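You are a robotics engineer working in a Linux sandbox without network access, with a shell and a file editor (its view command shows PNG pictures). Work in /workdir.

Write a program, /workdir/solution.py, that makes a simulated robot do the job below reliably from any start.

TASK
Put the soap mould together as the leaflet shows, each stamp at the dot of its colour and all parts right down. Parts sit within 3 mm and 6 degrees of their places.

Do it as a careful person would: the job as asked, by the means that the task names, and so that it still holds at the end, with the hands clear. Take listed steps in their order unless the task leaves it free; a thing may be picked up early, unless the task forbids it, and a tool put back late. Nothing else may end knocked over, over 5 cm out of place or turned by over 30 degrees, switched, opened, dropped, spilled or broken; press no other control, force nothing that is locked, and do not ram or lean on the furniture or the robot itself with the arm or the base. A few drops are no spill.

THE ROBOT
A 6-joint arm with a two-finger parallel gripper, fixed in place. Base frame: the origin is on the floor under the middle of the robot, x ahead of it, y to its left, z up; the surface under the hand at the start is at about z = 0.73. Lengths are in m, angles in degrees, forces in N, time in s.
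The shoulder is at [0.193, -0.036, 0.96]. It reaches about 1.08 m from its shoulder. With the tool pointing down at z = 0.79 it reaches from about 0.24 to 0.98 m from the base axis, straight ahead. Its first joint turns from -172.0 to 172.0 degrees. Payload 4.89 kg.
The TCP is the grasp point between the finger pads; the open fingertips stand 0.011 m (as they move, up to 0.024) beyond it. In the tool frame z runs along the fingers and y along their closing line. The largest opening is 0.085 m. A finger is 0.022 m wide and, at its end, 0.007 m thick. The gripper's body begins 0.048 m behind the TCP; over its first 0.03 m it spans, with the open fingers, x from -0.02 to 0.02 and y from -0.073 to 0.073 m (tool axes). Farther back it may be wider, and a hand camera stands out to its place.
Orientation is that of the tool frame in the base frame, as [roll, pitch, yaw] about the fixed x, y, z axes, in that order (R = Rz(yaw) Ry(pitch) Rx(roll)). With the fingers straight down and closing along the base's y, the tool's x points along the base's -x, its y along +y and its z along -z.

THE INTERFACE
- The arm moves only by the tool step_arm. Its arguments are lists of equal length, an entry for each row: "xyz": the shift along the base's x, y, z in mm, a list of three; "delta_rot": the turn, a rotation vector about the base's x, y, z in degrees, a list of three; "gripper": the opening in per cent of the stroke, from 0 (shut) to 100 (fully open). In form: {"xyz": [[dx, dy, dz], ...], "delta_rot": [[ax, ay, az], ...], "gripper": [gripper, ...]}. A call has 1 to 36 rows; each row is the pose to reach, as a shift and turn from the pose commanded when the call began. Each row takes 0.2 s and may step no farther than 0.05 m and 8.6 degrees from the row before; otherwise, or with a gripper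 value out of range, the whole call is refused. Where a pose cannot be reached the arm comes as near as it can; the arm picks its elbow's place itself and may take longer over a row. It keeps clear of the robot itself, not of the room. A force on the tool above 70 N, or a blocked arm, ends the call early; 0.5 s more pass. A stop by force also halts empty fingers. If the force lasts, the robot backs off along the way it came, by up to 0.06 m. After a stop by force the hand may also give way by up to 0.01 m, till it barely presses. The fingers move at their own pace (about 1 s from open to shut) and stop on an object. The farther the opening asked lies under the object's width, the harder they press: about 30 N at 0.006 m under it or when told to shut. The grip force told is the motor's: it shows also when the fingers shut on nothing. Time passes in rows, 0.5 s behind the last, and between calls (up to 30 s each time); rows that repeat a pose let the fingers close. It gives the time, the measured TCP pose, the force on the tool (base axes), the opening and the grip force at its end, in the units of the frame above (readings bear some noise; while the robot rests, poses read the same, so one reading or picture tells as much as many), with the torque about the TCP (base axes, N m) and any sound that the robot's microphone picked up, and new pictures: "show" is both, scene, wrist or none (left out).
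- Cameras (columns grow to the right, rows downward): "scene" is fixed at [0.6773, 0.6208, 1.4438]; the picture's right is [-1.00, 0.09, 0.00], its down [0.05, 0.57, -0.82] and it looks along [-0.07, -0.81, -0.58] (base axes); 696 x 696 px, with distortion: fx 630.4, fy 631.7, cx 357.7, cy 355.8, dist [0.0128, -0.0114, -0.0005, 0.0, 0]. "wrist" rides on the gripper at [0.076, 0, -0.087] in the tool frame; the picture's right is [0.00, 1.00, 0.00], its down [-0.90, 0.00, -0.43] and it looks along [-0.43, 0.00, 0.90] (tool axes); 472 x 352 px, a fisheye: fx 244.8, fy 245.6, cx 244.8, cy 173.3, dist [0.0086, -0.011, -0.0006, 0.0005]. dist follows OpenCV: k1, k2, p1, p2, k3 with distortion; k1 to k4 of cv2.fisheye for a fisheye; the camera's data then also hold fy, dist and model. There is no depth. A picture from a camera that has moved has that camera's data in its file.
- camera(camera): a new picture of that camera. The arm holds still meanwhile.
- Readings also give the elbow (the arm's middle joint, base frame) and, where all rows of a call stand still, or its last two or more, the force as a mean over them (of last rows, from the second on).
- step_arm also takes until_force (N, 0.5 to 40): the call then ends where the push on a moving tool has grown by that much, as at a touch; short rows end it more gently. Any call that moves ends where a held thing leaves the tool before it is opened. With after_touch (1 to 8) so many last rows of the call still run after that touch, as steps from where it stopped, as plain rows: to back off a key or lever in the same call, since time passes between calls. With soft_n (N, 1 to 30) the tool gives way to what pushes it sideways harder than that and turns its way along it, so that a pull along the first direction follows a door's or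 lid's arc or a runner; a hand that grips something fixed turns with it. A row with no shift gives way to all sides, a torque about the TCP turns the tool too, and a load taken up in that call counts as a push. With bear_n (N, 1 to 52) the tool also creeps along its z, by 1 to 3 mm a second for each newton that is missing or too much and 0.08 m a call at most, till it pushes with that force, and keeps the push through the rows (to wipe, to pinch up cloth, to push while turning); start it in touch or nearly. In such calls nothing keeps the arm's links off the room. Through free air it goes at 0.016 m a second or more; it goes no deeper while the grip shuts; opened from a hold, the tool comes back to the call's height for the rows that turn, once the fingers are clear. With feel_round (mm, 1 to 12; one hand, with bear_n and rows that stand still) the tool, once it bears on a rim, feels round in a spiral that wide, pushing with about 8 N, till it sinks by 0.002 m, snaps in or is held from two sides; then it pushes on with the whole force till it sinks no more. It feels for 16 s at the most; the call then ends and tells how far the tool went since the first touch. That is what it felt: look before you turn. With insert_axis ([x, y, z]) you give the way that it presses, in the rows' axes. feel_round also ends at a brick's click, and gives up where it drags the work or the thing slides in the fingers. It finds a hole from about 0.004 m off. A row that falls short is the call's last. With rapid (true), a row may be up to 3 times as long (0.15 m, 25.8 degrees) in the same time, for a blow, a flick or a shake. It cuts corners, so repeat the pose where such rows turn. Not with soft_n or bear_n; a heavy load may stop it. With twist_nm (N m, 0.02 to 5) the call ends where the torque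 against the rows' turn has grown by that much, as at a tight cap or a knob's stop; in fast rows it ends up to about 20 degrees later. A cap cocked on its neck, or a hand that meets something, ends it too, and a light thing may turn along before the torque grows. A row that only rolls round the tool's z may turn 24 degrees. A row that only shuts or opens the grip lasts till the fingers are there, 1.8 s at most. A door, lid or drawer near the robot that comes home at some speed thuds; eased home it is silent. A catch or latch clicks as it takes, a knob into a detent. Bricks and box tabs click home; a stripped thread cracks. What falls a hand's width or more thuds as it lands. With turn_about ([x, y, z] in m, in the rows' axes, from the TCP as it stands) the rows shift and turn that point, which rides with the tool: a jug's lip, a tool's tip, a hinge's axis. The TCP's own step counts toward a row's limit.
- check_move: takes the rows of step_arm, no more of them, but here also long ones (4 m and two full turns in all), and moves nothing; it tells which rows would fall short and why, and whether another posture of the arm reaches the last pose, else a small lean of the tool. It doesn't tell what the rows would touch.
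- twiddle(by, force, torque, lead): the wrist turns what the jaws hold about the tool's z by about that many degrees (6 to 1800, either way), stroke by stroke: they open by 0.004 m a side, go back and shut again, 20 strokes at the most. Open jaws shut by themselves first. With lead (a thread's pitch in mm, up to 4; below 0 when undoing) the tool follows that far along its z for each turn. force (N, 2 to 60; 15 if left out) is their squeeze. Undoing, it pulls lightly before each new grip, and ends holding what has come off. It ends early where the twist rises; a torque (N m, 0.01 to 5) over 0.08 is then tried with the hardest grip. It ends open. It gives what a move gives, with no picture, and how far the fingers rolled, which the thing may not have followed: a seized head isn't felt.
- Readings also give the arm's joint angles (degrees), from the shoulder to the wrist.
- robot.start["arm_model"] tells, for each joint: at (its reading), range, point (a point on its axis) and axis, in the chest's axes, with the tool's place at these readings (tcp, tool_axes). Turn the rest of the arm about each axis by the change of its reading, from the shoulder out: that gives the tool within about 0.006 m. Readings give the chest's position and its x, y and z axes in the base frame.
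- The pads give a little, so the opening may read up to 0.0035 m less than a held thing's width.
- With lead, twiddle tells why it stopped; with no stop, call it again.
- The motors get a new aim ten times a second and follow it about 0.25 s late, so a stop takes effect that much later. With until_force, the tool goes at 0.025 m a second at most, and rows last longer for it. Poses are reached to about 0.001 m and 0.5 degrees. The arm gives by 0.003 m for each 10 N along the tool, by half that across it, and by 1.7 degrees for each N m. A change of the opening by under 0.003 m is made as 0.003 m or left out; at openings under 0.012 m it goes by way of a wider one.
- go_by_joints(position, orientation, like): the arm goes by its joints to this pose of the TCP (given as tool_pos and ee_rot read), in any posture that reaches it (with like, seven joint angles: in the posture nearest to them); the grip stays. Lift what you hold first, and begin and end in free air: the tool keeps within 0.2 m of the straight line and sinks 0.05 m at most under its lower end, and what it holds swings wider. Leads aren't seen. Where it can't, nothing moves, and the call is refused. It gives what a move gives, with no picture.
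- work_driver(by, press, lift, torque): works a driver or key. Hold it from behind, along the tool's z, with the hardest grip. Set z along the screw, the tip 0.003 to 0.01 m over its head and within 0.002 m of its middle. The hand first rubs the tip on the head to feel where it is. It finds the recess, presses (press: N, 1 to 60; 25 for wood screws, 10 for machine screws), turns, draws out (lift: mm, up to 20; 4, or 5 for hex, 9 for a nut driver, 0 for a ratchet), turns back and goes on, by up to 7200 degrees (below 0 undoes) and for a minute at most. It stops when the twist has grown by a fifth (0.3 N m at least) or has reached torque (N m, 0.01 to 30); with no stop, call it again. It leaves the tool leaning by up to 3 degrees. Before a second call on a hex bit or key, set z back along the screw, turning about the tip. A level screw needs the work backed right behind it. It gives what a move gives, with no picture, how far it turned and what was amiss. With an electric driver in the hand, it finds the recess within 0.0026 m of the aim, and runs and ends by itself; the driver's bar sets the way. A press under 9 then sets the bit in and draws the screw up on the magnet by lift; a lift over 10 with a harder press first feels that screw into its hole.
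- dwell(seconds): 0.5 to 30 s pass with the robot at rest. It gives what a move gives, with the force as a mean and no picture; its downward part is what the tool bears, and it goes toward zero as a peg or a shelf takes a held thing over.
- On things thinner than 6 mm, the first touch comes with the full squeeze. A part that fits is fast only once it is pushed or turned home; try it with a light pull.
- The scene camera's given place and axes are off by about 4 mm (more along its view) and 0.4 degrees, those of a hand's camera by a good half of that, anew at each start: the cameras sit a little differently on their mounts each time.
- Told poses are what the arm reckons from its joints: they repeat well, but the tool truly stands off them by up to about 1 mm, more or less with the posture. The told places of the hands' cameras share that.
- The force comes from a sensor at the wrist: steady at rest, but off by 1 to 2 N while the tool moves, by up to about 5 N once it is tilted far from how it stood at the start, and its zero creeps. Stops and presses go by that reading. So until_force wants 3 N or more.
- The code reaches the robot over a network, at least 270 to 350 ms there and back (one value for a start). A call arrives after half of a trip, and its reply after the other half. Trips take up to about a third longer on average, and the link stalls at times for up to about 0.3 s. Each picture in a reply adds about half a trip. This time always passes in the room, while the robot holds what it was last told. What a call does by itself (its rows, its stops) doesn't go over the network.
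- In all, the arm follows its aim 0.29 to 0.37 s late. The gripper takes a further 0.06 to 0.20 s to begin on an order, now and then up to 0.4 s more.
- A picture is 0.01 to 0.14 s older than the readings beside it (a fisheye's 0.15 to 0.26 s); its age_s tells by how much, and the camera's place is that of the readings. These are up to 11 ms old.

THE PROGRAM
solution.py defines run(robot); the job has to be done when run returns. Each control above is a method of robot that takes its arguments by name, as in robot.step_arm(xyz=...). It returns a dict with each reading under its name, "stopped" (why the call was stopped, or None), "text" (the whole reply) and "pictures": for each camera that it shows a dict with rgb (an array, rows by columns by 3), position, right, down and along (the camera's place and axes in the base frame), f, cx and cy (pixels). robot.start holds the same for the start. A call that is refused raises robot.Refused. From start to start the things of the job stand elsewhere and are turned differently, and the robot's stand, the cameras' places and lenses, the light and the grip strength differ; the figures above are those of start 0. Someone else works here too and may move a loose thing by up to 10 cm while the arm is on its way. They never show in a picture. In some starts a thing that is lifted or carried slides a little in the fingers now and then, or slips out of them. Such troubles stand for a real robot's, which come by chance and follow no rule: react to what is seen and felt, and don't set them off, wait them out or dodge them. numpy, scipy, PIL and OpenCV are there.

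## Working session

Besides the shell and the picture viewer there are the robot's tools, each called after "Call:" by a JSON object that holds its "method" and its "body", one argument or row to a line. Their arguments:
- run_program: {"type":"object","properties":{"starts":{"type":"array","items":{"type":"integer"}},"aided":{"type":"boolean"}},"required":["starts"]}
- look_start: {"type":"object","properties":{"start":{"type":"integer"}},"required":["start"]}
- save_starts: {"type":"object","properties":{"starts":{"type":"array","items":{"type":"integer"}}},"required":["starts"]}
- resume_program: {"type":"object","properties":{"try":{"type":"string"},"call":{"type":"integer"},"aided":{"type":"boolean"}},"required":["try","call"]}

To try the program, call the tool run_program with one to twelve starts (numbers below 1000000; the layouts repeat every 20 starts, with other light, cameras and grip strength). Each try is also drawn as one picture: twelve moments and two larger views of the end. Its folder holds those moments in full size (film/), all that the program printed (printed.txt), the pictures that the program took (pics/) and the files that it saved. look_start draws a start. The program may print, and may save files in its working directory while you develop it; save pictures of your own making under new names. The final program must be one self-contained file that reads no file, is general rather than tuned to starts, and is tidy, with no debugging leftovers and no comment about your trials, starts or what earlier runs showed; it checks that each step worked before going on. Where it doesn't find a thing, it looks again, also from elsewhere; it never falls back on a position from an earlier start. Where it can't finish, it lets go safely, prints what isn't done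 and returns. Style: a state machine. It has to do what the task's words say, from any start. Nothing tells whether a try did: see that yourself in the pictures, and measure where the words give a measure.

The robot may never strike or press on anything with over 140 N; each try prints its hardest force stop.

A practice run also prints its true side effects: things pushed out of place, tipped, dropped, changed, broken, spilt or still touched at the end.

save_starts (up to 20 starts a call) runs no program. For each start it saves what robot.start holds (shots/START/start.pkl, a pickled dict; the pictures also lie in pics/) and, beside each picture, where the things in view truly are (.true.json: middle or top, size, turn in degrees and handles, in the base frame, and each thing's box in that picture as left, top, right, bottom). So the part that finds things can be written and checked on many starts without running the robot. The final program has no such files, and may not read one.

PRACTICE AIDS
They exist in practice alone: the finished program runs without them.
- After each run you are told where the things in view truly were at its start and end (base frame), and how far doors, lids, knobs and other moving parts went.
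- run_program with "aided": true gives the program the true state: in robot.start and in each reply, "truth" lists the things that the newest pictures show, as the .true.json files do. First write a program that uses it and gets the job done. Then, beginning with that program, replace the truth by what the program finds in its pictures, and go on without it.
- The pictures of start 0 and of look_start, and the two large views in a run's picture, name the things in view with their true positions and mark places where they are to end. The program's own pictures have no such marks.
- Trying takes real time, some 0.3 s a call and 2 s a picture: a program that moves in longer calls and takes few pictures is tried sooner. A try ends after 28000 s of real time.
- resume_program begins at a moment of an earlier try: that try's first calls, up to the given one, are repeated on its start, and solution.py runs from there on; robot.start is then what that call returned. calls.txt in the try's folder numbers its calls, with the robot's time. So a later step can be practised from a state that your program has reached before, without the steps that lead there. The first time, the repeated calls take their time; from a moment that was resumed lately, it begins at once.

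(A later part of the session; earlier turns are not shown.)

```bash
cd /workdir && cat src/h_job.py | head -700
```

```text
# ---------------------------------------------------------------- the job

GUARD = 5.0                 # N: a push that ends a careful move
SEATED = (1.8, 1.7, 4.0)    # mm aside, mm too high, degrees: what counts as sitting in its seat
UNSEATED = (3.0, 3.0, 6.0)  # and what, seen from farther off, calls for a closer look
RAISED = (0, 2.5, 5, 8, 12, 16, 20, 25, 30, 36)     # heights at which a part may have got stuck
SLIDES, SWINGS = (0, 2, 4, 6, 9, 12), (0, -5, 5, -11, 11)   # mm, degrees: how it may have moved in the fingers
HOPS = ((0, 0), (2.5, 0), (-2.5, 0), (0, 2.5), (0, -2.5), (5, 0), (-5, 0))      # where a missed seat is felt for
MOST_SETBACKS, MOST_IN_A_ROW = 45, 14
BED_COLOURS = ("bed", "wood", *STAMP_COLOURS)
RIGHT_THERE = (1, 1, 1, 1.5, 1.5, 1.5)
IN_ITS_SEAT = (1, 1, 1, 0.3, 0.3, 1)
RIGHT_DOWN = (0.3, 0.3, 0.001, 0.001, 0.001, 0.5)
IN_A_RACK = (1, 1, 0.1, 0.3, 0.3, 1)
ABOUT_THERE = (3, 3, 3, 5, 5, 5)


class Setback(Exception):
    """A step did not work out. It may name the state to go on with."""

    def __init__(self, trouble, then=None):
        super().__init__(trouble)
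        self.then = then


class Job:
    """The state machine. Each state is a method that does one step, checks it and returns the next state."""

    def __init__(self, robot):
        self.robot, self.arm, self.camera = robot, Arm(robot), Camera()
        self.sample = View(robot.start["pictures"]["wrist"], self.arm.tool, 85, self.camera)
        self.eye = inverse(self.arm.tool) @ self.sample.pose
        self.random = np.random.default_rng(0)
        self.bed = self.table = self.frame = None
        self.boards, self.loose, self.seats = [], [], []
        self.part = self.move = None        # the part in work and its planned transfer
        self.views = []                     # the latest views of it
        self.held = self.trace = None       # the part in the hand, in the tool frame, and its edges as last seen
        self.setbacks = self.in_a_row = 0   # in all, and since a part last went home
        self.misses = 0                     # setbacks with the present grip

    def run(self):
        state = self.find_bed
        while state:
            try:
                state = state()
            except (Setback, self.robot.Refused) as trouble:
                print(f"{state.__name__}: {trouble}")
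                self.setbacks, self.in_a_row, self.misses = self.setbacks + 1, self.in_a_row + 1, self.misses + 1
                hopeful = self.setbacks < MOST_SETBACKS and self.in_a_row < MOST_IN_A_ROW
                state = (getattr(trouble, "then", None) or self.recover) if hopeful else self.give_up

    # ------------------------------------------------ what is known

    @property
    def mould(self):
        return [self.bed] + [seat.part for seat in self.seats if seat.part] if self.bed else []

    @property
    def others(self):
        """Everything on the table but the part in work."""
        return [thing for thing in self.mould + self.boards + self.loose if thing is not self.part]

    @property
    def hand(self):
        return Hand(self.arm.opening, self.held)

    @property
    def load(self):
        """The held part where it is now."""
        return self.held.at(self.arm.tool @ self.held.pose)

    @property
    def target(self):
        """Where the held part is to go."""
        return self.move.seat.nearest(self.load, self.bed) if self.move.seat else self.move.target

    def space(self, *more):
        return Space(self.arm.model, self.table, self.others + list(more))

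    def open_seats(self, part=None):
        """The empty seats of the leaflet's current step that the part fits."""
        empty = [seat for seat in self.seats if not seat.part]
        return [seat for seat in empty if seat.step == empty[0].step
                and (part is None or part.is_a(seat.shape, seat.colour))]

    def planner(self):
        return Planner(self.space(), self.bed, self.open_seats(self.part), 0.7 * self.in_a_row, self.random)

    def tool_for(self, height, aside=(0, 0, 0)):
        """The tool pose that holds the part so high over its target, and so far aside along the base axes."""
        return moved(self.target, UP * height + aside) @ inverse(self.held.pose)

    def still_to_go(self):
        """How high the held part's worst corner is over its target."""
        points = corners(self.part.shape.bounds)
        return np.max((apply(self.load.pose, points) - apply(self.target, points))[:, 2])

    def on_mould(self, thing):
        return np.all(abs(apply(inverse(self.bed.pose), thing.centre)[:2]) < BED.size[:2] / 2)

    def in_hole(self, part):
        """Whether the part is a pin with its head over a hole of the rack or of the mould."""
        holes = self.racked(PIN) + [self.bed.pose @ seat.place for seat in self.seats if seat.shape is PIN]
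        offsets = apply(part.pose, PIN_HEAD) - apply_each(np.array(holes), PIN_HEAD[None])[:, 0]
        return part.shape is PIN and np.any((np.linalg.norm(offsets[:, :2], axis=1) < 6) & (offsets[:, 2] > -4))

    def racked(self, shape):
        """The poses in which the racks hold such parts."""
        return [board.pose @ place for owner, place in RACK_PLACES
                for board in self.boards if board.shape is STAMP_BOARD and owner is shape]

    def count_in(self):
        """Counts the part in work as done if the latest views show it in an open seat, and nowhere better."""
        part, others = self.part, self.others
        seat = next((seat for seat in self.open_seats(part) if seat.misfit(part, self.bed)[0] < 12), None)
        if not seat:
            return False
        home = seat.nearest(part, self.bed)
        raised = [moved(home, UP * height) for height in RAISED if height <= KINDS[part.shape].entry]
        down, place = best_fit(part, [home], self.views, others, RIGHT_DOWN)
        rival, other = best_fit(part, [part.pose, *raised], self.views, others, IN_ITS_SEAT)
        if DEBUG: print('   sits', round(down, 2), seat.misfit(part.at(place), self.bed), 'rival', round(rival, 2), seat.misfit(part.at(other), self.bed), 'col', round(colour_share(part.at(place), self.views, others)[0], 2))
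        part.pose = other if rival > down + 0.06 else place
        if (max(down, rival) < 0.42 or colour_share(part, self.views, others)[0] < 0.1
                or np.any(seat.misfit(part, self.bed) > np.add(SEATED, 0.15 * min(self.in_a_row, 5)))):
            return False
        part.pose = home
        self.loose.remove(part)
        seat.part, self.part, self.in_a_row = part, None, 0
        return True

    # ------------------------------------------------ moving

    def expect(self, arrived, trouble):
        """Raises a setback if the held part is gone or a move ended early."""
        self.check_grip()
        if not arrived:
            raise Setback(f"{trouble} ({self.arm.stopped or 'out of reach'})")

    def check_grip(self):
        if self.held and self.arm.opening < self.move.width - 2.2:
            self.held = None
            self.arm.set_jaws(self.move.width + 6)
            raise Setback(f"the {self.part.name} slipped out of the fingers")

    def rise(self, floor=OVERHEAD):
        """Lifts the hand till all of it and its load are above the floor."""
        tool = self.arm.tool
        lift = floor - self.hand.least(lowest, tool[None])[0]
        if lift > 1:
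            self.expect(self.arm.go(self.space().raised(tool, tool[2, 3] + lift), step=25), "stopped while rising")

    def travel(self, goal):
        """Goes to the goal over everything, and feels its way down where it ends among things."""
        lying = [self.part] if self.part and not self.held else []
        path = self.space(*lying).route(self.arm.tool, goal, self.hand)
        if path is None:
            raise Setback("no free way")
        high = np.flatnonzero(self.hand.least(lowest, path) > OVERHEAD - 14)
        split = high[-1] + 1 if len(high) else 0
        self.expect(self.arm.follow(path[:split]), "stopped on the way")
        self.expect(self.arm.run(path[split:], until_force=GUARD + 1), "touched something on the way down")

    def descend(self):
        """Lowers the held part slowly, straight down, till it touches."""
        self.arm.go(moved(self.arm.tool, -UP * max(self.still_to_go() + 4, 2)), step=1, until_force=GUARD)
        self.check_grip()

    def wiggle(self, radius, offset):
        """Presses the held part down lightly and moves it round in a spiral, till it drops off what it stands on."""
        tool = self.tool_for((self.load.centre - self.held.at(self.target).centre)[2], offset)
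        frame, steps = shift(*self.load.centre), np.arange(1, 37)
        reach = np.interp(steps, (0, 4, 28, 33, 36), (0, 0.4, 1, 1, 0)) * radius
        yaw = min(1.5, 70 * radius / self.part.shape.size[:2].max()) * np.sin(steps * np.pi / 3)
        press = np.minimum(steps, 2.2 if self.part.shape is PIN else 3)
        self.arm.run([frame @ shift(r * np.sin(a), r * np.cos(a), -z) @ turn("z", angle) @ inverse(frame) @ tool
                      for r, a, z, angle in zip(reach, steps * np.pi / 4, press, yaw)])
        self.check_grip()

    def open_hand(self):
        if self.arm.jaws < 85 and not self.held:
            self.rise()
            self.arm.set_jaws(85)

    def let_go(self, play):
        self.part.pose, self.held = self.load.pose, None
        self.arm.set_jaws(max(self.move.width, self.arm.opening) + play)
        self.expect(self.arm.go(self.arm.tool @ shift(z=-APPROACH), step=12), "stopped while drawing back")

    # ------------------------------------------------ looking

    def look(self):
        picture = self.robot.camera(camera="wrist")["pictures"]["wrist"]
        view = View(picture, self.arm.tool, self.arm.opening, self.camera)
        self.arm.tool = view.told @ inverse(self.eye)
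        return view

    def outlooks(self, space, points, aims, distance):
        self.open_hand()
        outlooks = Outlooks(space, self.hand, self.sample, self.eye, points, aims, distance, self.random)
        if not len(outlooks.tools):
            raise Setback("no place to look from")
        return outlooks

    def look_from(self, tool):
        self.travel(tool)
        view = self.look()
        if self.held:
            view.leave_out(self.load)
        return view

    def look_at(self, thing, distance=185, spins=(None, None)):
        """Views of a thing from different sides."""
        skin = apply(thing.pose, thing.shape.skin)
        points = self.random.choice(skin[skin[:, 2] >= np.median(skin[:, 2])], 24)
        hiding = [other for other in self.others if other is not thing]
        outlooks = self.outlooks(Space(self.arm.model, self.table, hiding), points, [points.mean(0)], distance)
        return [self.look_from(outlooks.pick(self.arm.tool, spin)) for spin in spins]

    def look_round(self, count):
        """Views that together cover the table."""
        points = apply(self.frame, grid(box(1300, (-300, 260), 20), 45))
        if self.table:
            points = points[self.table.read(self.table.inside, points) > 0]
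        outlooks = self.outlooks(self.space(), points, apply(self.frame, grid(box(1200, (-250, 150), 0), 100)), 330)
        tools = [outlooks.pick(self.arm.tool, 0) for _ in range(count)]
        tools.sort(key=lambda tool: apply(inverse(self.frame), tool[:3, 3])[0])
        if gap_between(tools[0], self.arm.tool)[0] > gap_between(tools[-1], self.arm.tool)[0]:
            tools.reverse()
        return [self.look_from(tool) for tool in tools]

    def follow_bed(self, views, others, slack=LEVEL):
        """Refines the place of the bed with all that sits on it; says whether the views bear it out."""
        if not views:
            return False
        group = [thing.at(thing.pose) for thing in self.mould]
        align(group, views, others, (8, *NEAR), slack)
        shares, counts = np.array([edge_share(thing, views, [*others, *(t for t in group if t is not thing)])
                                   for thing in group]).T
        if DEBUG: print('   bed', round(shares @ counts / max(counts.sum(), 1), 2), (to_twist(inverse(self.bed.pose) @ group[0].pose) * [1, 1, 1, 57, 57, 57])[[0, 1, 5]].round(1))
        if shares @ counts < max(0.38 * counts.sum(), 40):
            return False
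        for thing, refined in zip(self.mould, group):
            thing.pose = refined.pose
        return True

    def locate_bed(self, views):
        """Follows the bed, or looks for it anew if it has been moved, with all that sits on it."""
        if self.follow_bed(views_of(self.bed, views), []):
            return
        place = flat_places(BED, BED_COLOURS, views, Plan(self.bed.pose, 720, 600, 4))[0][1]
        place = min((place @ half for half in HALF_TURNS), key=lambda p: gap_between(p, self.bed.pose)[1])
        motion = place @ inverse(self.bed.pose)
        for thing in self.mould:
            thing.pose = motion @ thing.pose
        if not self.follow_bed(views_of(self.bed, views), []):
            for thing in self.mould:
                thing.pose = inverse(motion) @ thing.pose
            raise Setback("the bed is not seen clearly")

    def measure_part(self, reaches, slack):
        """Fits the part in work to the latest views of it; says how well they bear it out."""
        part, others = self.part, self.others
        align([part], self.views, others, reaches, slack)
        settled = righted(part, part.pose[:3, 2], self.views, others) if self.in_hole(part) else None
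        part.pose = (settled or levelled(part, self.views, others)).pose
        return credit(part, self.views, others)

    def follow_part(self):
        """Makes sure with a new view that the part in work lies where it did, and refines its pose."""
        self.views.append(self.look())
        if DEBUG: print('   near', np.array([edge_share(self.part, self.views[-1:], self.others)[0], colour_share(self.part, self.views[-1:], self.others)[0]]))
        if confirmed(self.part, self.views[-1:], self.others, RIGHT_THERE, least=0.12) is None:
            raise Setback(f"the {self.part.name} is not where it was")
        self.measure_part((3, 2, 1.5), RIGHT_THERE)

    def follow_hold(self, slants=(0,)):
        """Takes a view; the held part counts as unmoved unless that clearly shows it slid or swung in the fingers."""
        view, seen = self.look(), Thing(self.trace, self.held.colour, self.load.pose)
        unmoved = edge_share(seen, [view], self.mould)[0]
        if unmoved < 0.8:
            pads = self.arm.tool @ between_pads(self.move.width)
            hanging = pads @ turn("y", np.degrees(np.arctan2(-pads[2, 0], -pads[2, 2])))
            places = [hanging @ shift(z=slide) @ turn("y", swing) @ inverse(hanging)
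                      @ pads @ turn("x", slant) @ inverse(pads) @ seen.pose
                      for slide, swing, slant in itertools.product(SLIDES, SWINGS, slants)]
            share, place = best_fit(seen, places, [view], self.mould, (0.2, 0.1, 2, 0.1, 2, 0.1), hanging)
< truncated lines 289-291 >
...ool) @ place
        if DEBUG: print('   h', round(unmoved, 2))
        return view

    def follow_both(self):
        """Takes a view of the held part over the bed, and refines the place of either."""
        if not self.follow_bed([self.follow_hold()], [self.load], (5, 5, 0.001, 0.001, 0.001, 3)):
            raise Setback("the bed is not where it was", then=self.refind_bed)

    def check_seats(self, views):
        """Counts those parts as loose again that the views show out of place, or not at all."""
        for seat in self.seats:
            if not seat.part or seat.doubts >= 2:
                continue
            others, near = [thing for thing in self.mould if thing is not seat.part], views_of(seat.part, views)
            seen = confirmed(seat.part, near, others, IN_ITS_SEAT, least=0.35)
            share, count = colour_share(seat.part, near, others)
            if DEBUG and (share < 0.25 or seen and np.any(seat.misfit(seen, self.bed) > (1.5, 1.5, 2))): print('   seat', seat.name, seen and seat.misfit(seen, self.bed), round(share, 2))
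            if count > 40 and share < 0.08 or seen and np.any(seat.misfit(seen, self.bed) > UNSEATED):
                print(f"the {seat.name} may not sit right")
                self.loose.append(seat.part)
                seat.part, seat.doubts = None, seat.doubts + 1

    def gather(self, search, shape, colour, count, earlier):
        """Adds the things of one sort to the loose ones: those that lie as expected, then those found anew."""
        racked = [(Thing(shape, colour, place), IN_A_RACK) for place in self.racked(shape)]
        earlier = [thing for thing in earlier if thing.is_a(shape, colour)]
        expected = racked + [(thing, ABOUT_THERE) for thing in earlier]
        while sum(thing.is_a(shape, colour) for thing in self.mould + self.loose) < count:
            if expected:
                thing, slack = expected.pop(0)
                found = confirmed(thing, search.views, self.others, slack)
            elif not (found := search.find(shape, colour, self.others)):
                if not earlier:
                    return
                thing = earlier.pop()       # not seen from afar: worth a look from near by
                found = None if is_known(thing, self.others) else thing
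            self.loose += [found] if found else []

    # ------------------------------------------------ states

    def find_bed(self):
        self.bed = None
        for bearing in np.roll((-45, 0, -85, 45, 90), -self.in_a_row):
            around = turn("z", bearing)
            view = self.look_from(around @ shift(520, 0, 1080) @ turn("y", -22) @ DOWN)
            plan = Plan(around @ shift(700, 0, TABLE_Z), 900, 1200, 6)
            score, place = flat_places(BED, BED_COLOURS, [view], plan)[0]
            if DEBUG: print('   bed', round(score, 2))
            if score > 0.55:
                self.bed = Thing(BED, "bed", place)
                return self.calibrate
        raise Setback("the mould bed is not in sight")

    def calibrate(self):
        """Learns the camera's colour cast and its place on its mount from the bed, and reads the dots."""
        bed = self.bed
        self.frame = max((bed.pose @ half for half in HALF_TURNS), key=lambda p: p[:2, 1] @ p[:2, 3])
        views = self.look_at(bed, 230, spins=(-100, 0, 100))
        beside = apply(self.frame, np.vstack([grid(box(280, y, 0), 6) for y in ((-170, -85), (85, 120))]))
        self.camera.balance(np.median(np.vstack([view.colours(beside) for view in views]), 0))
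        self.camera.mount = np.eye(4)
        bed.pose = flat_places(BED, BED_COLOURS, views, Plan(self.frame, 600, 420, 3))[0][1]
        align([bed], views, (), (12, 8, 6, 5, 4, 3, 3, 2, 2, 1.5, 1.5), LEVEL, calibrate=True)
        bed.pose = max((bed.pose @ half for half in HALF_TURNS), key=lambda p: read_dots(bed.at(p), views))
        align([bed], views, (), (2, 1.5, 1.5), LEVEL, calibrate=True)
        likeness, dots = read_dots(bed, views)
        if DEBUG: print('   cal', np.array([credit(bed, [view], ()) for view in views]), round(likeness, 2), to_twist(self.camera.mount)[:3], self.camera.grey)
        if min(credit(bed, [view], ()) for view in views) < 0.4 or likeness < 0.8:
            raise Setback("the bed is not seen clearly")
        self.seats = leaflet(dots)
        return self.survey

    def survey(self):
        """Finds the bed, the boards and all loose parts anew."""
        self.part = None
        views = self.look_round(10 if self.table else 12)
        if self.table:
            views += self.look_at(self.bed, 250)
        self.table = self.table or Table(self.frame, views)
        self.locate_bed(views)
        earlier, self.loose = self.loose, []
        self.boards = find_boards(views, self.table, self.mould)
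        search = Search(views, self.table, self.random)
        for shape, colour, count in KIT:
            self.gather(search, shape, colour, count, earlier)
        self.check_seats(views)
        if DEBUG: print('   found', len(self.boards), len(self.mould) - 1 + len(self.loose))
        return self.choose

    def choose(self):
        """Takes up the part of the leaflet's current step that is easiest, or else one that lies on the mould."""
        if not self.open_seats():
            return self.final_check
        wanted = [part for part in self.loose if self.open_seats(part)]
        if not wanted:
            raise Setback(f"no {self.open_seats()[0].name} is in sight")
        costs = []
        for part in wanted:
            self.part = part
            move = self.planner().first_move(part)
            costs.append((move.cost if move else 99) - 100 * self.on_mould(part))
        if DEBUG: print('   costs', np.array(costs).round(1))
        self.part = wanted[np.argmin(costs)]
        return self.inspect

    def inspect(self):
        """Measures the part from near by and plans its transfer."""
        part, before = self.part, self.part.at(self.part.pose)
        self.views = self.look_at(part)
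        if self.on_mould(part):
            self.follow_bed(self.views, [part], (5, 5, 0.001, 0.001, 0.001, 3))
            if self.count_in():
                return self.choose
        align([part], self.views, self.others, (8, 6, *NEAR), ABOUT_THERE)
        if not self.move or np.any(np.array(gap_between(part.pose, self.move.target)) > 12):
            if part.colour == "wood" and part.pose[2, 2] < 0.7:     # only its chamfer tells which way is up
                self.views += self.look_at(part, 135)
            part.pose = best_twin(part, self.views, self.others).pose
        worth = self.measure_part((1.5,), RIGHT_THERE)
        if worth < 0.5 and not self.on_mould(part) or worth < 0.3:
            if DEBUG: print('   POOR', round(worth, 2))
            self.views += self.look_at(part, 230)
            found = Search(self.views, self.table, self.random).find(part.shape, part.colour, self.others)
            if found and credit(found, self.views, self.others) > self.measure_part(NEAR, ABOUT_THERE):
                part.pose = found.pose
            worth = self.measure_part(NEAR, ABOUT_THERE)
        if DEBUG: print('   inspect', round(worth, 2), part.centre.round(), part.pose[2, :3])
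        if self.count_in():
            return self.choose
        if worth < 0.25:
            self.loose.remove(part)
            self.part = None
            raise Setback(f"the {part.name} is not where it was")
        if np.linalg.norm(part.heart - before.heart) > 20:
            raise Setback(f"the {part.name} has been moved")
        self.move = self.planner().first_move(part)
        if not self.move:
            raise Setback(f"no way to take the {part.name}")
        if DEBUG: print('   plan', round(self.move.cost, 1), 'seat' if self.move.seat else 'TABLE', 'lean', np.degrees(np.arccos(-(np.array([part.pose, self.move.target]) @ self.move.grasp)[:, 2, 2].clip(-1, 1))).round(), self.move.slant or '')
        return self.pick

    def pick(self):
        part, move, arm = self.part, self.move, self.arm
        self.rise()
        arm.set_jaws(move.opening)
        self.travel(part.pose @ move.grasp @ shift(z=-APPROACH))
        self.follow_part()
        grasp = part.pose @ move.grasp
        lined_up = grasp @ shift(z=5 - APPROACH)
        arm.run([*straight(arm.tool, lined_up, 10), *straight(lined_up, grasp, 4)], until_force=GUARD)
        self.expect(gap_between(arm.tool, grasp)[0] < 2.5, "the fingers did not get there")
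        self.follow_part()
        self.trace = traced(part, self.views[-1], self.others)
        missed = to_twist(inverse(arm.tool) @ part.pose @ move.grasp)
        arm.set_jaws(0)
        if DEBUG: print('   grip', move.width, round(arm.opening, 1), (missed * [1, 1, 1, 57, 57, 57]).round(1))
        if not -2 < arm.opening - move.width < 2 + 0.4 * abs(move.slant):
            arm.set_jaws(move.opening)
            raise Setback(f"the fingers did not close on the {part.name}")
        self.held, self.misses = part.at(from_twist(missed * (1, 0, 1, 0, 1, 0)) @ inverse(move.grasp)), 0
        return self.lift

    def lift(self):
        slotted = self.part.shape in (PIN, DIVIDER) and self.part.pose[2, 2] > 0.9
        way = self.part.pose[:3, 2] * 35 if slotted else UP * 18
        self.expect(self.arm.go(moved(self.arm.tool, way), step=5, until_force=20), "the part does not come up")
        self.rise()
        if self.move.slant:         # the jaws may have turned the part square to them
            self.follow_hold(np.linspace(0, self.move.slant, int(abs(self.move.slant) / 4) + 1))
            self.move.grasp = inverse(self.held.pose)
        return self.carry

    def carry(self):
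        """Checks how the part sits in the fingers and brings it over the place where it goes."""
        view = self.follow_hold()
        self.trace = traced(self.load, view, ())
        grasp, move = inverse(self.held.pose), self.move
        if self.misses or gap_between(grasp, move.grasp)[1] > 5:
            planner, grasps = self.planner(), [Grasps(grasp[None], np.zeros(1), move.width, move.opening)]
            move = (planner.plan(self.part, grasps, least_stops=int(self.misses >= 2))
                    or planner.anywhere(self.load, grasps))
            if not move:
                raise Setback(f"no place to put the {self.part.name} down")
            self.move = move
        kind = KINDS[self.part.shape]
        if not move.seat:
            self.travel(moved(move.target, UP * 20) @ grasp)
            return self.set_down
        self.travel(moved(move.target, UP * (kind.entry + 30)) @ grasp)
        return self.line_up

    def set_down(self):
        """Stands the part on the table, to be taken anew."""
        self.follow_hold()
        self.expect(self.arm.go(self.tool_for(6), step=4, until_force=GUARD), "the place is not free")
        self.descend()
        if DEBUG: print('   down', round(self.still_to_go(), 1))
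        self.expect(self.still_to_go() < 7, "the place is not free")
        self.let_go(16)
        return self.inspect

    def line_up(self):
        """Lines the part up with its seat by sight."""
        kind = KINDS[self.part.shape]
        for height in (kind.entry + 9, kind.entry + 3.5):
            self.follow_both()
            berth = self.target[:3, :3] @ kind.berth
            self.expect(self.arm.run(straight(self.arm.tool, self.tool_for(height + 2, berth), 5)
                                     + [self.tool_for(height, berth)], until_force=GUARD), "the way down is not free")
        return self.insert

    def insert(self):
        """Lowers the part into its seat. It feels round for a seat that it misses, and works it off a ledge."""
        entry = KINDS[self.part.shape].entry
        home = 1.2 if entry < 10 else 5
        across = unit(np.cross(self.arm.tool[:3, 1], UP))
        for along, aside in HOPS if entry > 10 else HOPS[:1]:
            offset = along * across + aside * np.cross(UP, across)
            self.arm.run([self.tool_for(entry + 3, offset)] * 2)
            for radius in (2, 2.8, 3.5, 0):
                self.descend()
                if entry < 10 or self.still_to_go() > home:
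                    self.follow_both()
                if DEBUG: print('   in', round(self.still_to_go(), 1), (to_twist(inverse(self.target) @ self.load.pose) * [1, 1, 1, 57, 57, 57])[[0, 1, 5]].round(1))
                if self.still_to_go() < (home if radius else max(3.2, entry - 12)):
                    self.let_go(6)
                    return self.verify
                if not radius or entry > 10 and self.still_to_go() > entry - 1 and radius > 2:
                    break
                self.wiggle(radius, offset)
            self.expect(self.arm.go(moved(self.arm.tool, UP * (entry + 3 - min(self.still_to_go(), entry))), step=4),
                        "stopped while rising")
        raise Setback(f"the {self.part.name} does not go into its seat")

    def verify(self):
        """Makes sure from several sides that the part has stayed right down in its seat."""
        part = self.part
        self.views = [self.look(), *self.look_at(part)]
        self.follow_bed(self.views, [part], (2, 2, 0.001, 0.001, 0.001, 1))
        if not self.count_in():
            raise Setback(f"the {part.name} may not sit right", then=self.inspect)
        return self.choose

    def final_check(self):
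        self.part = None
        views = self.look_at(self.bed, 250, spins=(None,) * 4)
        self.locate_bed(views)
        self.check_seats(views)
        if self.open_seats():
            raise Setback("the mould may not be complete", then=self.choose)
        self.rise(OVERHEAD + 80)
        print("The mould is put together.")
        return None

    def refind_bed(self):
        """Looks for the bed, with the part in the hand."""
        self.rise()
        self.locate_bed(self.look_at(self.bed, 280))
        self.misses = min(self.misses, 1) if self.in_a_row < 4 else self.misses
        return self.carry

    def recover(self):
        """Gets the hand clear after a setback and takes up the work again."""
        if self.held and self.misses > 4:
            self.abandon()
        self.rise()
        if self.held:
            return self.carry
        return self.survey if self.seats else self.find_bed

    def abandon(self):
        """Lowers the held part onto whatever is under it and lets go."""
        drop = lowest(self.load.pose[None], self.part.shape.solids)[0] - TABLE_Z
        self.arm.go(moved(self.arm.tool, -UP * (drop + 2)), step=3, until_force=GUARD)
        self.let_go(10)

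    def give_up(self):
        with contextlib.suppress(Setback, self.robot.Refused):
            if self.held:
                self.abandon()
            self.rise(OVERHEAD + 80)
        print("Not done:", ", ".join(seat.name for seat in self.seats if not seat.part) or "the whole mould")
        return None


def run(robot):
    Job(robot).run()
```

```bash
cd /workdir && sed -n 283,295p src/h_job.py; cat src/c_sight.py
```

```text
            pads = self.arm.tool @ between_pads(self.move.width)
            hanging = pads @ turn("y", np.degrees(np.arctan2(-pads[2, 0], -pads[2, 2])))
            places = [hanging @ shift(z=slide) @ turn("y", swing) @ inverse(hanging)
                      @ pads @ turn("x", slant) @ inverse(pads) @ seen.pose
                      for slide, swing, slant in itertools.product(SLIDES, SWINGS, slants)]
            share, place = best_fit(seen, places, [view], self.mould, (0.2, 0.1, 2, 0.1, 2, 0.1), hanging)
            if DEBUG: print('   HELD' if share > unmoved + 0.12 else '   held', round(share, 2), (to_twist(inverse(pads) @ place @ inverse(seen.pose) @ pads) * [1, 1, 1, 57, 57, 57]).round(1))
            if share > unmoved + 0.12:
                self.held.pose = inverse(self.arm.tool) @ place
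        if DEBUG: print('   h', round(unmoved, 2))
        return view

    def follow_both(self):


# ---------------------------------------------------------------- seeing

@dataclass(eq=False)
class Thing:
    shape: Shape
    colour: str
    pose: np.ndarray

    @property
    def centre(self):
        return apply(self.pose, self.shape.centre)

    @property
    def heart(self):
        """The middle of its coloured surface."""
        return apply(self.pose, self.shape.skin.mean(0))

    @property
    def name(self):
        return name_of(self.shape, self.colour)

    def at(self, place):
        return Thing(self.shape, self.colour, place)

    def is_a(self, shape, colour):
        return self.shape is shape and self.colour == colour


# Tints against the grey table top, as log(red / green) and log(green / blue): each colour runs
# from its pale look under glare to its deep look in shade, with a spread to either side.
TINTS = {
    "table": ((-0.015, 0.0), (0.0, -0.005), 0.018),
    "white": ((0.025, 0.055), (0.03, 0.12), 0.02),
    "board": ((-0.04, 0.115), (-0.11, 0.27), 0.022),
    "bed": ((0.2, 0.14), (0.42, 0.41), 0.024),
    "wood": ((0.18, 0.23), (0.35, 0.58), 0.024),
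    "yellow": ((0.06, 0.45), (0.42, 2.2), 0.1),
    "green": ((-0.3, 0.25), (-0.8, 0.65), 0.06),
    "purple": ((0.13, -0.22), (0.38, -0.62), 0.05),
    "pink": ((0.13, -0.08), (0.52, -0.09), 0.03),
    "red": ((0.55, 0.04), (1.3, 0.22), 0.07),
}


def tint(rgb, grey):
    return -np.diff(np.log((rgb + 4.0) / (grey + 4.0)))


class Camera:
    """What is learnt about the hand camera: its place on its mount and its colour cast."""

    def __init__(self):
        self.mount = np.eye(4)
        self.balance(np.full(3, 128.0), doubt=0.05)

    def balance(self, grey, doubt=0.0):
        """Tabulates the chance of each colour for every pixel value, given the table's grey."""
        rgb = grid(box(*[(0, 256)] * 3), 4).astype(np.float32)
        tints, noise = tint(rgb, grey), np.hypot(1.3 / (rgb.min(1) + 4), doubt)
        odds = {}
        for colour, (pale, deep, spread) in TINTS.items():
            run = np.subtract(deep, pale)
            nearest = pale + np.clip((tints - pale) @ run / (run @ run), 0, 1)[:, None] * run
            width = np.hypot(spread, noise)
            odds[colour] = np.exp(-0.5 * np.sum((tints - nearest) ** 2, 1) / width ** 2) * 0.03 / width
        glaring = rgb[:, 1] > min(1.55 * grey[1], 235)
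        odds["white"] += odds["table"] * glaring
        odds["table"] *= ~glaring
        total = sum(odds.values()) + np.where(rgb.max(1) < 0.25 * grey[1], 1, 0.003)
        self.grey = grey
        self.tables = {colour: np.float16(odd / total).reshape(64, 64, 64) for colour, odd in odds.items()}

    def chance(self, colour, rgb):
        return self.tables[colour][tuple(np.moveaxis(rgb.astype(np.uint8) >> 2, -1, 0))].astype(np.float32)


def blend(picture, pixels, method=cv2.INTER_LINEAR):
    """The picture's values at a two-dimensional array of pixels."""
    return cv2.remap(picture, pixels.astype(np.float32), None, method, borderMode=cv2.BORDER_REPLICATE)


@dataclass
class Match:
    """Edge samples of a thing as one picture bears them out."""
    rows: np.ndarray        # which of the shape's edge samples they are
    points: np.ndarray
    pull: np.ndarray        # how their pixels move across the edge with them
    offsets: np.ndarray     # how many pixels off the picture has them
    weights: np.ndarray     # how clearly it shows them
    lengths: np.ndarray     # how much of an edge each one stands for


class View:
    """One picture of the hand camera."""

    def __init__(self, picture, tool, opening, camera):
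        axes = Rotation.from_matrix(np.array([picture[k] for k in ("right", "down", "along")]).T)
        self.told = pose(np.array(picture["position"]) * 1000, axes.as_matrix())
        self.camera, self.rgb = camera, picture["rgb"]
        self.focus = np.array([picture["f"], picture["fy"]])
        self.middle = np.array([picture["cx"], picture["cy"]])
        self.bend = np.r_[picture["dist"][3::-1], 1]
        usable = np.zeros(self.rgb.shape[:2], np.uint8)
        cv2.circle(usable, (self.rgb.shape[1] // 2, self.rgb.shape[0] // 2), int(1.06 * picture["f"]), 1, -1)
        for part in finger_boxes(opening):
            pixels = self.pixels(apply(inverse(self.pose) @ tool, corners(part)))
            cv2.fillConvexPoly(usable, cv2.convexHull(pixels.round().astype(np.int32)), 0)
        self.usable = cv2.erode(usable, np.ones((7, 7)), borderValue=0) > 0

    @property
    def pose(self):
        return self.told @ self.camera.mount

    def pixels(self, local):
        radius = np.hypot(local[..., 0], local[..., 1]) + 1e-9
        angle = np.arctan2(radius, local[..., 2])
        scale = angle * np.polyval(self.bend, angle ** 2) / radius
        return local[..., :2] * scale[..., None] * self.focus + self.middle

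    def locate(self, points):
        """The pixel rows and columns of points, and whether the picture covers them."""
        return self.locate_local(apply(inverse(self.pose), points))

    def locate_local(self, local):
        pixels = self.pixels(local).round().astype(int)
        rows, columns = (np.clip(pixels[..., 1 - a], 0, self.usable.shape[a] - 1) for a in (0, 1))
        return rows, columns, self.usable[rows, columns] & (local[..., 2] > 0)

    def colours(self, points):
        """The pixel values at those of the points that the picture covers."""
        rows, columns, seen = self.locate(points)
        return self.rgb[rows[seen], columns[seen]]

    def shows(self, points, things):
        """Which points are in the picture and not behind one of the things."""
        seen = self.locate(points)[2]
        for thing in things:
            back = inverse(thing.pose)
            local, eye = apply(back, points), apply(back, self.pose[:3, 3])
            near = np.flatnonzero(seen & screened(local, eye, thing.shape.bounds[None]))
            seen[near] = ~screened(local[near], eye, thing.shape.boxes)
        return seen

    def paint(self, mask, thing):
        """Fills the thing's silhouette in a mask."""
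        to_camera = inverse(self.pose) @ thing.pose
        for solid in thing.shape.solids:
            cuts = np.linspace(*solid[:, 0], int((solid[1, 0] - solid[0, 0]) / 40) + 2)
            for span in zip(cuts, cuts[1:]):
                local = apply(to_camera, corners(np.c_[span, solid[:, 1:]]))
                if local[:, 2].min() > 0:
                    cv2.fillConvexPoly(mask, cv2.convexHull(np.int32(self.pixels(local).round())), 1)

    def leave_out(self, thing):
        mask = np.zeros(self.usable.shape, np.uint8)
        self.paint(mask, thing)
        self.usable &= cv2.dilate(mask, np.ones((9, 9))) == 0

    def colour_share(self, thing, others):
        """How much of the thing's visible surface has its colour, and how many samples tell so."""
        points = apply(thing.pose, thing.shape.skin)
        seen = self.shows(points, [thing, *others])
        facing = abs(np.sum(unit(self.pose[:3, 3] - points) @ thing.pose[:3, :3] * thing.shape.normals, 1))[seen]
        matching = self.camera.chance(thing.colour, self.colours(points[seen])) > 0.2
        return facing @ matching / max(facing.sum(), 1), facing.sum()

    def match(self, thing, reach, others):
        """Looks for the thing's edges within reach pixels of where they should be.

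        Far searches go by the colour's border, near ones by contrast.
        """
        to_camera = inverse(self.pose) @ thing.pose
        edges = thing.shape.edges(inverse(to_camera)[:3, 3])
        keep = self.shows(apply(thing.pose, edges[0] + 0.3 * edges[2]), others) & (edges[3] | (reach < 4))
        points, along, outward, outline, numbers = (column[keep] for column in edges)
        if not len(points):
            return Match(np.flatnonzero(keep), *np.zeros((2, 0, 3)), *np.zeros((3, 0)))
        local = apply(to_camera, points)
        pixels = self.pixels(local)
        slopes = np.stack([self.pixels(local + axis / 100) - pixels for axis in to_camera[:3, :3].T], -1) * 100
        tangent = np.einsum("nij,nj->ni", slopes, along)
        lengths = np.minimum(np.linalg.norm(tangent, axis=1) * thing.shape.spacing / 3, 2)
        tangent = unit(tangent)
        normal = tangent[:, ::-1] * (1, -1)
        normal *= np.where(np.einsum("ni,nij,nj->n", normal, slopes, outward) < 0, -1, 1)[:, None]

        steps = np.arange(-reach - 2.5, reach + 2.6, 0.5)
        across = pixels[:, None] + steps[:, None] * normal[:, None]
        profile = np.mean([blend(self.rgb, across + k * tangent[:, None], cv2.INTER_CUBIC)
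                           for k in (-1, 0, 1)], 0)
        mine = self.camera.chance(thing.colour, profile)
        free = blend(self.usable.view(np.uint8), across, cv2.INTER_NEAREST)
        if reach >= 4:
            strength = np.maximum(-ndimage.gaussian_filter1d(mine, 2.5, 1, order=1, mode="nearest"), 0) * 7
            fitting = free
        else:
            contrast = np.linalg.norm(ndimage.gaussian_filter1d(profile, 1.2, 1, order=1, mode="nearest"), axis=2)
            strength = (contrast - 1.5) / 6
            inner, outer = np.roll(mine, 3, 1), np.roll(mine, -3, 1)
            fitting = free * (0.25 + np.where(outline[:, None], inner * (1 - 0.7 * outer), 1))
        before, here, after = strength[:, 4:-6], strength[:, 5:-5], strength[:, 6:-4]
        peaks = (here >= before) & (here > after) & (here > 0)
        merit = peaks * np.sqrt(abs(here)) * (fitting * np.exp(-0.5 * (steps / reach) ** 2))[:, 5:-5]
        best = np.arange(len(merit)), merit.argmax(1)
        curve = np.minimum(before[best] - 2 * here[best] + after[best], -1e-6)
        offsets = steps[5:-5][best[1]] + np.clip((before[best] - after[best]) / curve / 4, -0.5, 0.5)
        weights = np.clip(here[best], 0, 1) * (merit[best] > 0)

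        apart = ~crowded(pixels, normal, outline, numbers)
        pull = np.einsum("ni,nij->nj", normal, slopes) @ thing.pose[:3, :3].T
        return Match(*(column[apart] for column in (
            np.flatnonzero(keep), apply(thing.pose, points), pull, offsets, weights, lengths)))


def crowded(pixels, normals, outline, numbers):
    """Which edge samples lie too near another edge to be told from it; of two outlines the outer counts."""
    pairs = cKDTree(pixels).query_pairs(3.8, output_type="ndarray")
    one, other = np.vstack([pairs, pairs[:, ::-1]]).T
    covered = (outline[other] & (np.sum(normals[one] * normals[other], 1) > 0.7)
               & (np.sum(normals[one] * (pixels[other] - pixels[one]), 1) > 0.05))
    lost = (numbers[one] != numbers[other]) & (covered | ~outline[one])
    return np.isin(np.arange(len(pixels)), one[lost])


FREE = (20, 20, 20, 15, 15, 15)
LEVEL = (20, 20, 0.001, 0.001, 0.001, 15)
FAR_TO_NEAR = (12, 8, 6, 4, 3, 2, 1.5)
NEAR = (5, 3, 2, 1.5)


def leverage(frame, match):
    """How the pixels of edge points move with a shift and turn about the frame's axes."""
    pull = match.pull @ frame[:3, :3]
    return np.c_[pull, np.cross(apply(inverse(frame), match.points), pull)]


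def align(group, views, others=(), reaches=FAR_TO_NEAR, slack=FREE, frame=None, calibrate=False):
    """Moves a group of things as one till their edges meet those in the views.

    The slack tells how far (mm, degrees) they may be off along and about the frame's axes.
    With calibrate, the camera's place on its mount is corrected as well.
    """
    frame = pose(group[0].centre, group[0].pose[:3, :3]) if frame is None else frame
    stiffness = np.r_[slack[:3], np.radians(slack[3:]), [3] * 3, [0.01] * 3][:12 if calibrate else 6] ** -2.0
    gone = np.zeros(len(stiffness))
    for reach in reaches:
        rows = []
        for view, thing in itertools.product(views, group):
            match = view.match(thing, reach, [t for t in (*group, *others) if t is not thing])
            mount = [-leverage(view.pose, match)] if calibrate else []
            rows.append(np.column_stack([leverage(frame, match), *mount, match.offsets,
                                         match.weights * match.lengths]))
        rows = np.vstack(rows)
        slopes, offsets, step = rows[:, :-2], rows[:, -2], np.zeros(len(gone))
        for tolerance in (1.0, 0.5, 0.3, 0.25, 0.25):
            weights = rows[:, -1] / (1 + ((offsets - slopes @ step) / (tolerance * reach)) ** 2)
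            weights *= min(1, 3 / reach) ** 2
            step = np.linalg.solve((slopes.T * weights) @ slopes + np.diag(stiffness),
                                   (slopes.T * weights) @ offsets - stiffness * gone)
        gone += step
        motion = frame @ from_twist(step[:6]) @ inverse(frame)
        frame = motion @ frame
        for thing in group:
            thing.pose = motion @ thing.pose
        if calibrate:
            views[0].camera.mount = views[0].camera.mount @ from_twist(step[6:])


def edge_share(thing, views, others):
    """The share of the thing's edges that the views bear out, and how many samples tell so."""
    matches = [view.match(thing, 1.5, others) for view in views]
    borne_out = sum(np.minimum(3 * m.weights, 1) * np.exp(-(m.offsets / 0.9) ** 2) @ m.lengths for m in matches)
    length = sum(m.lengths.sum() for m in matches)
    return borne_out / max(length, 1), length


def colour_share(thing, views, others):
    """The share of the thing's surface that has its colour in the views, and how many samples tell so."""
    shares, counts = np.reshape([view.colour_share(thing, others) for view in views], (-1, 2)).T
    return shares @ counts / max(counts.sum(), 10), counts.sum()


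def best_fit(thing, places, views, others, slack, frame=None):
    """Fits the thing closely from each of the places; gives the best share of edges borne out, and that pose."""
    fits = [thing.at(place) for place in places]
    for fit in fits:
        align([fit], views, others, (2, 2, 1.5), slack, frame)
    return max(((edge_share(fit, views, others)[0], fit.pose) for fit in fits), key=lambda fit: fit[0])


def traced(thing, view, others):
    """The thing's shape with only those edges that the view shows clearly, each just where it is seen.

    Fitted to a later view from the same place, it tells how the thing has moved, free of the shape's errors.
    """
    back = inverse(thing.pose)
    match = view.match(thing, 2, others)
    seen = match.points + match.pull * (match.offsets / np.sum(match.pull ** 2, 1))[:, None]
    clear = match.weights > 0.3
    edges = [column[match.rows[clear]] for column in thing.shape.edges(apply(back, view.pose[:3, 3]))]
    shape = copy.copy(thing.shape)
    shape.edges = lambda eye: (apply(back, seen[clear]), *edges[1:])
    return shape
```

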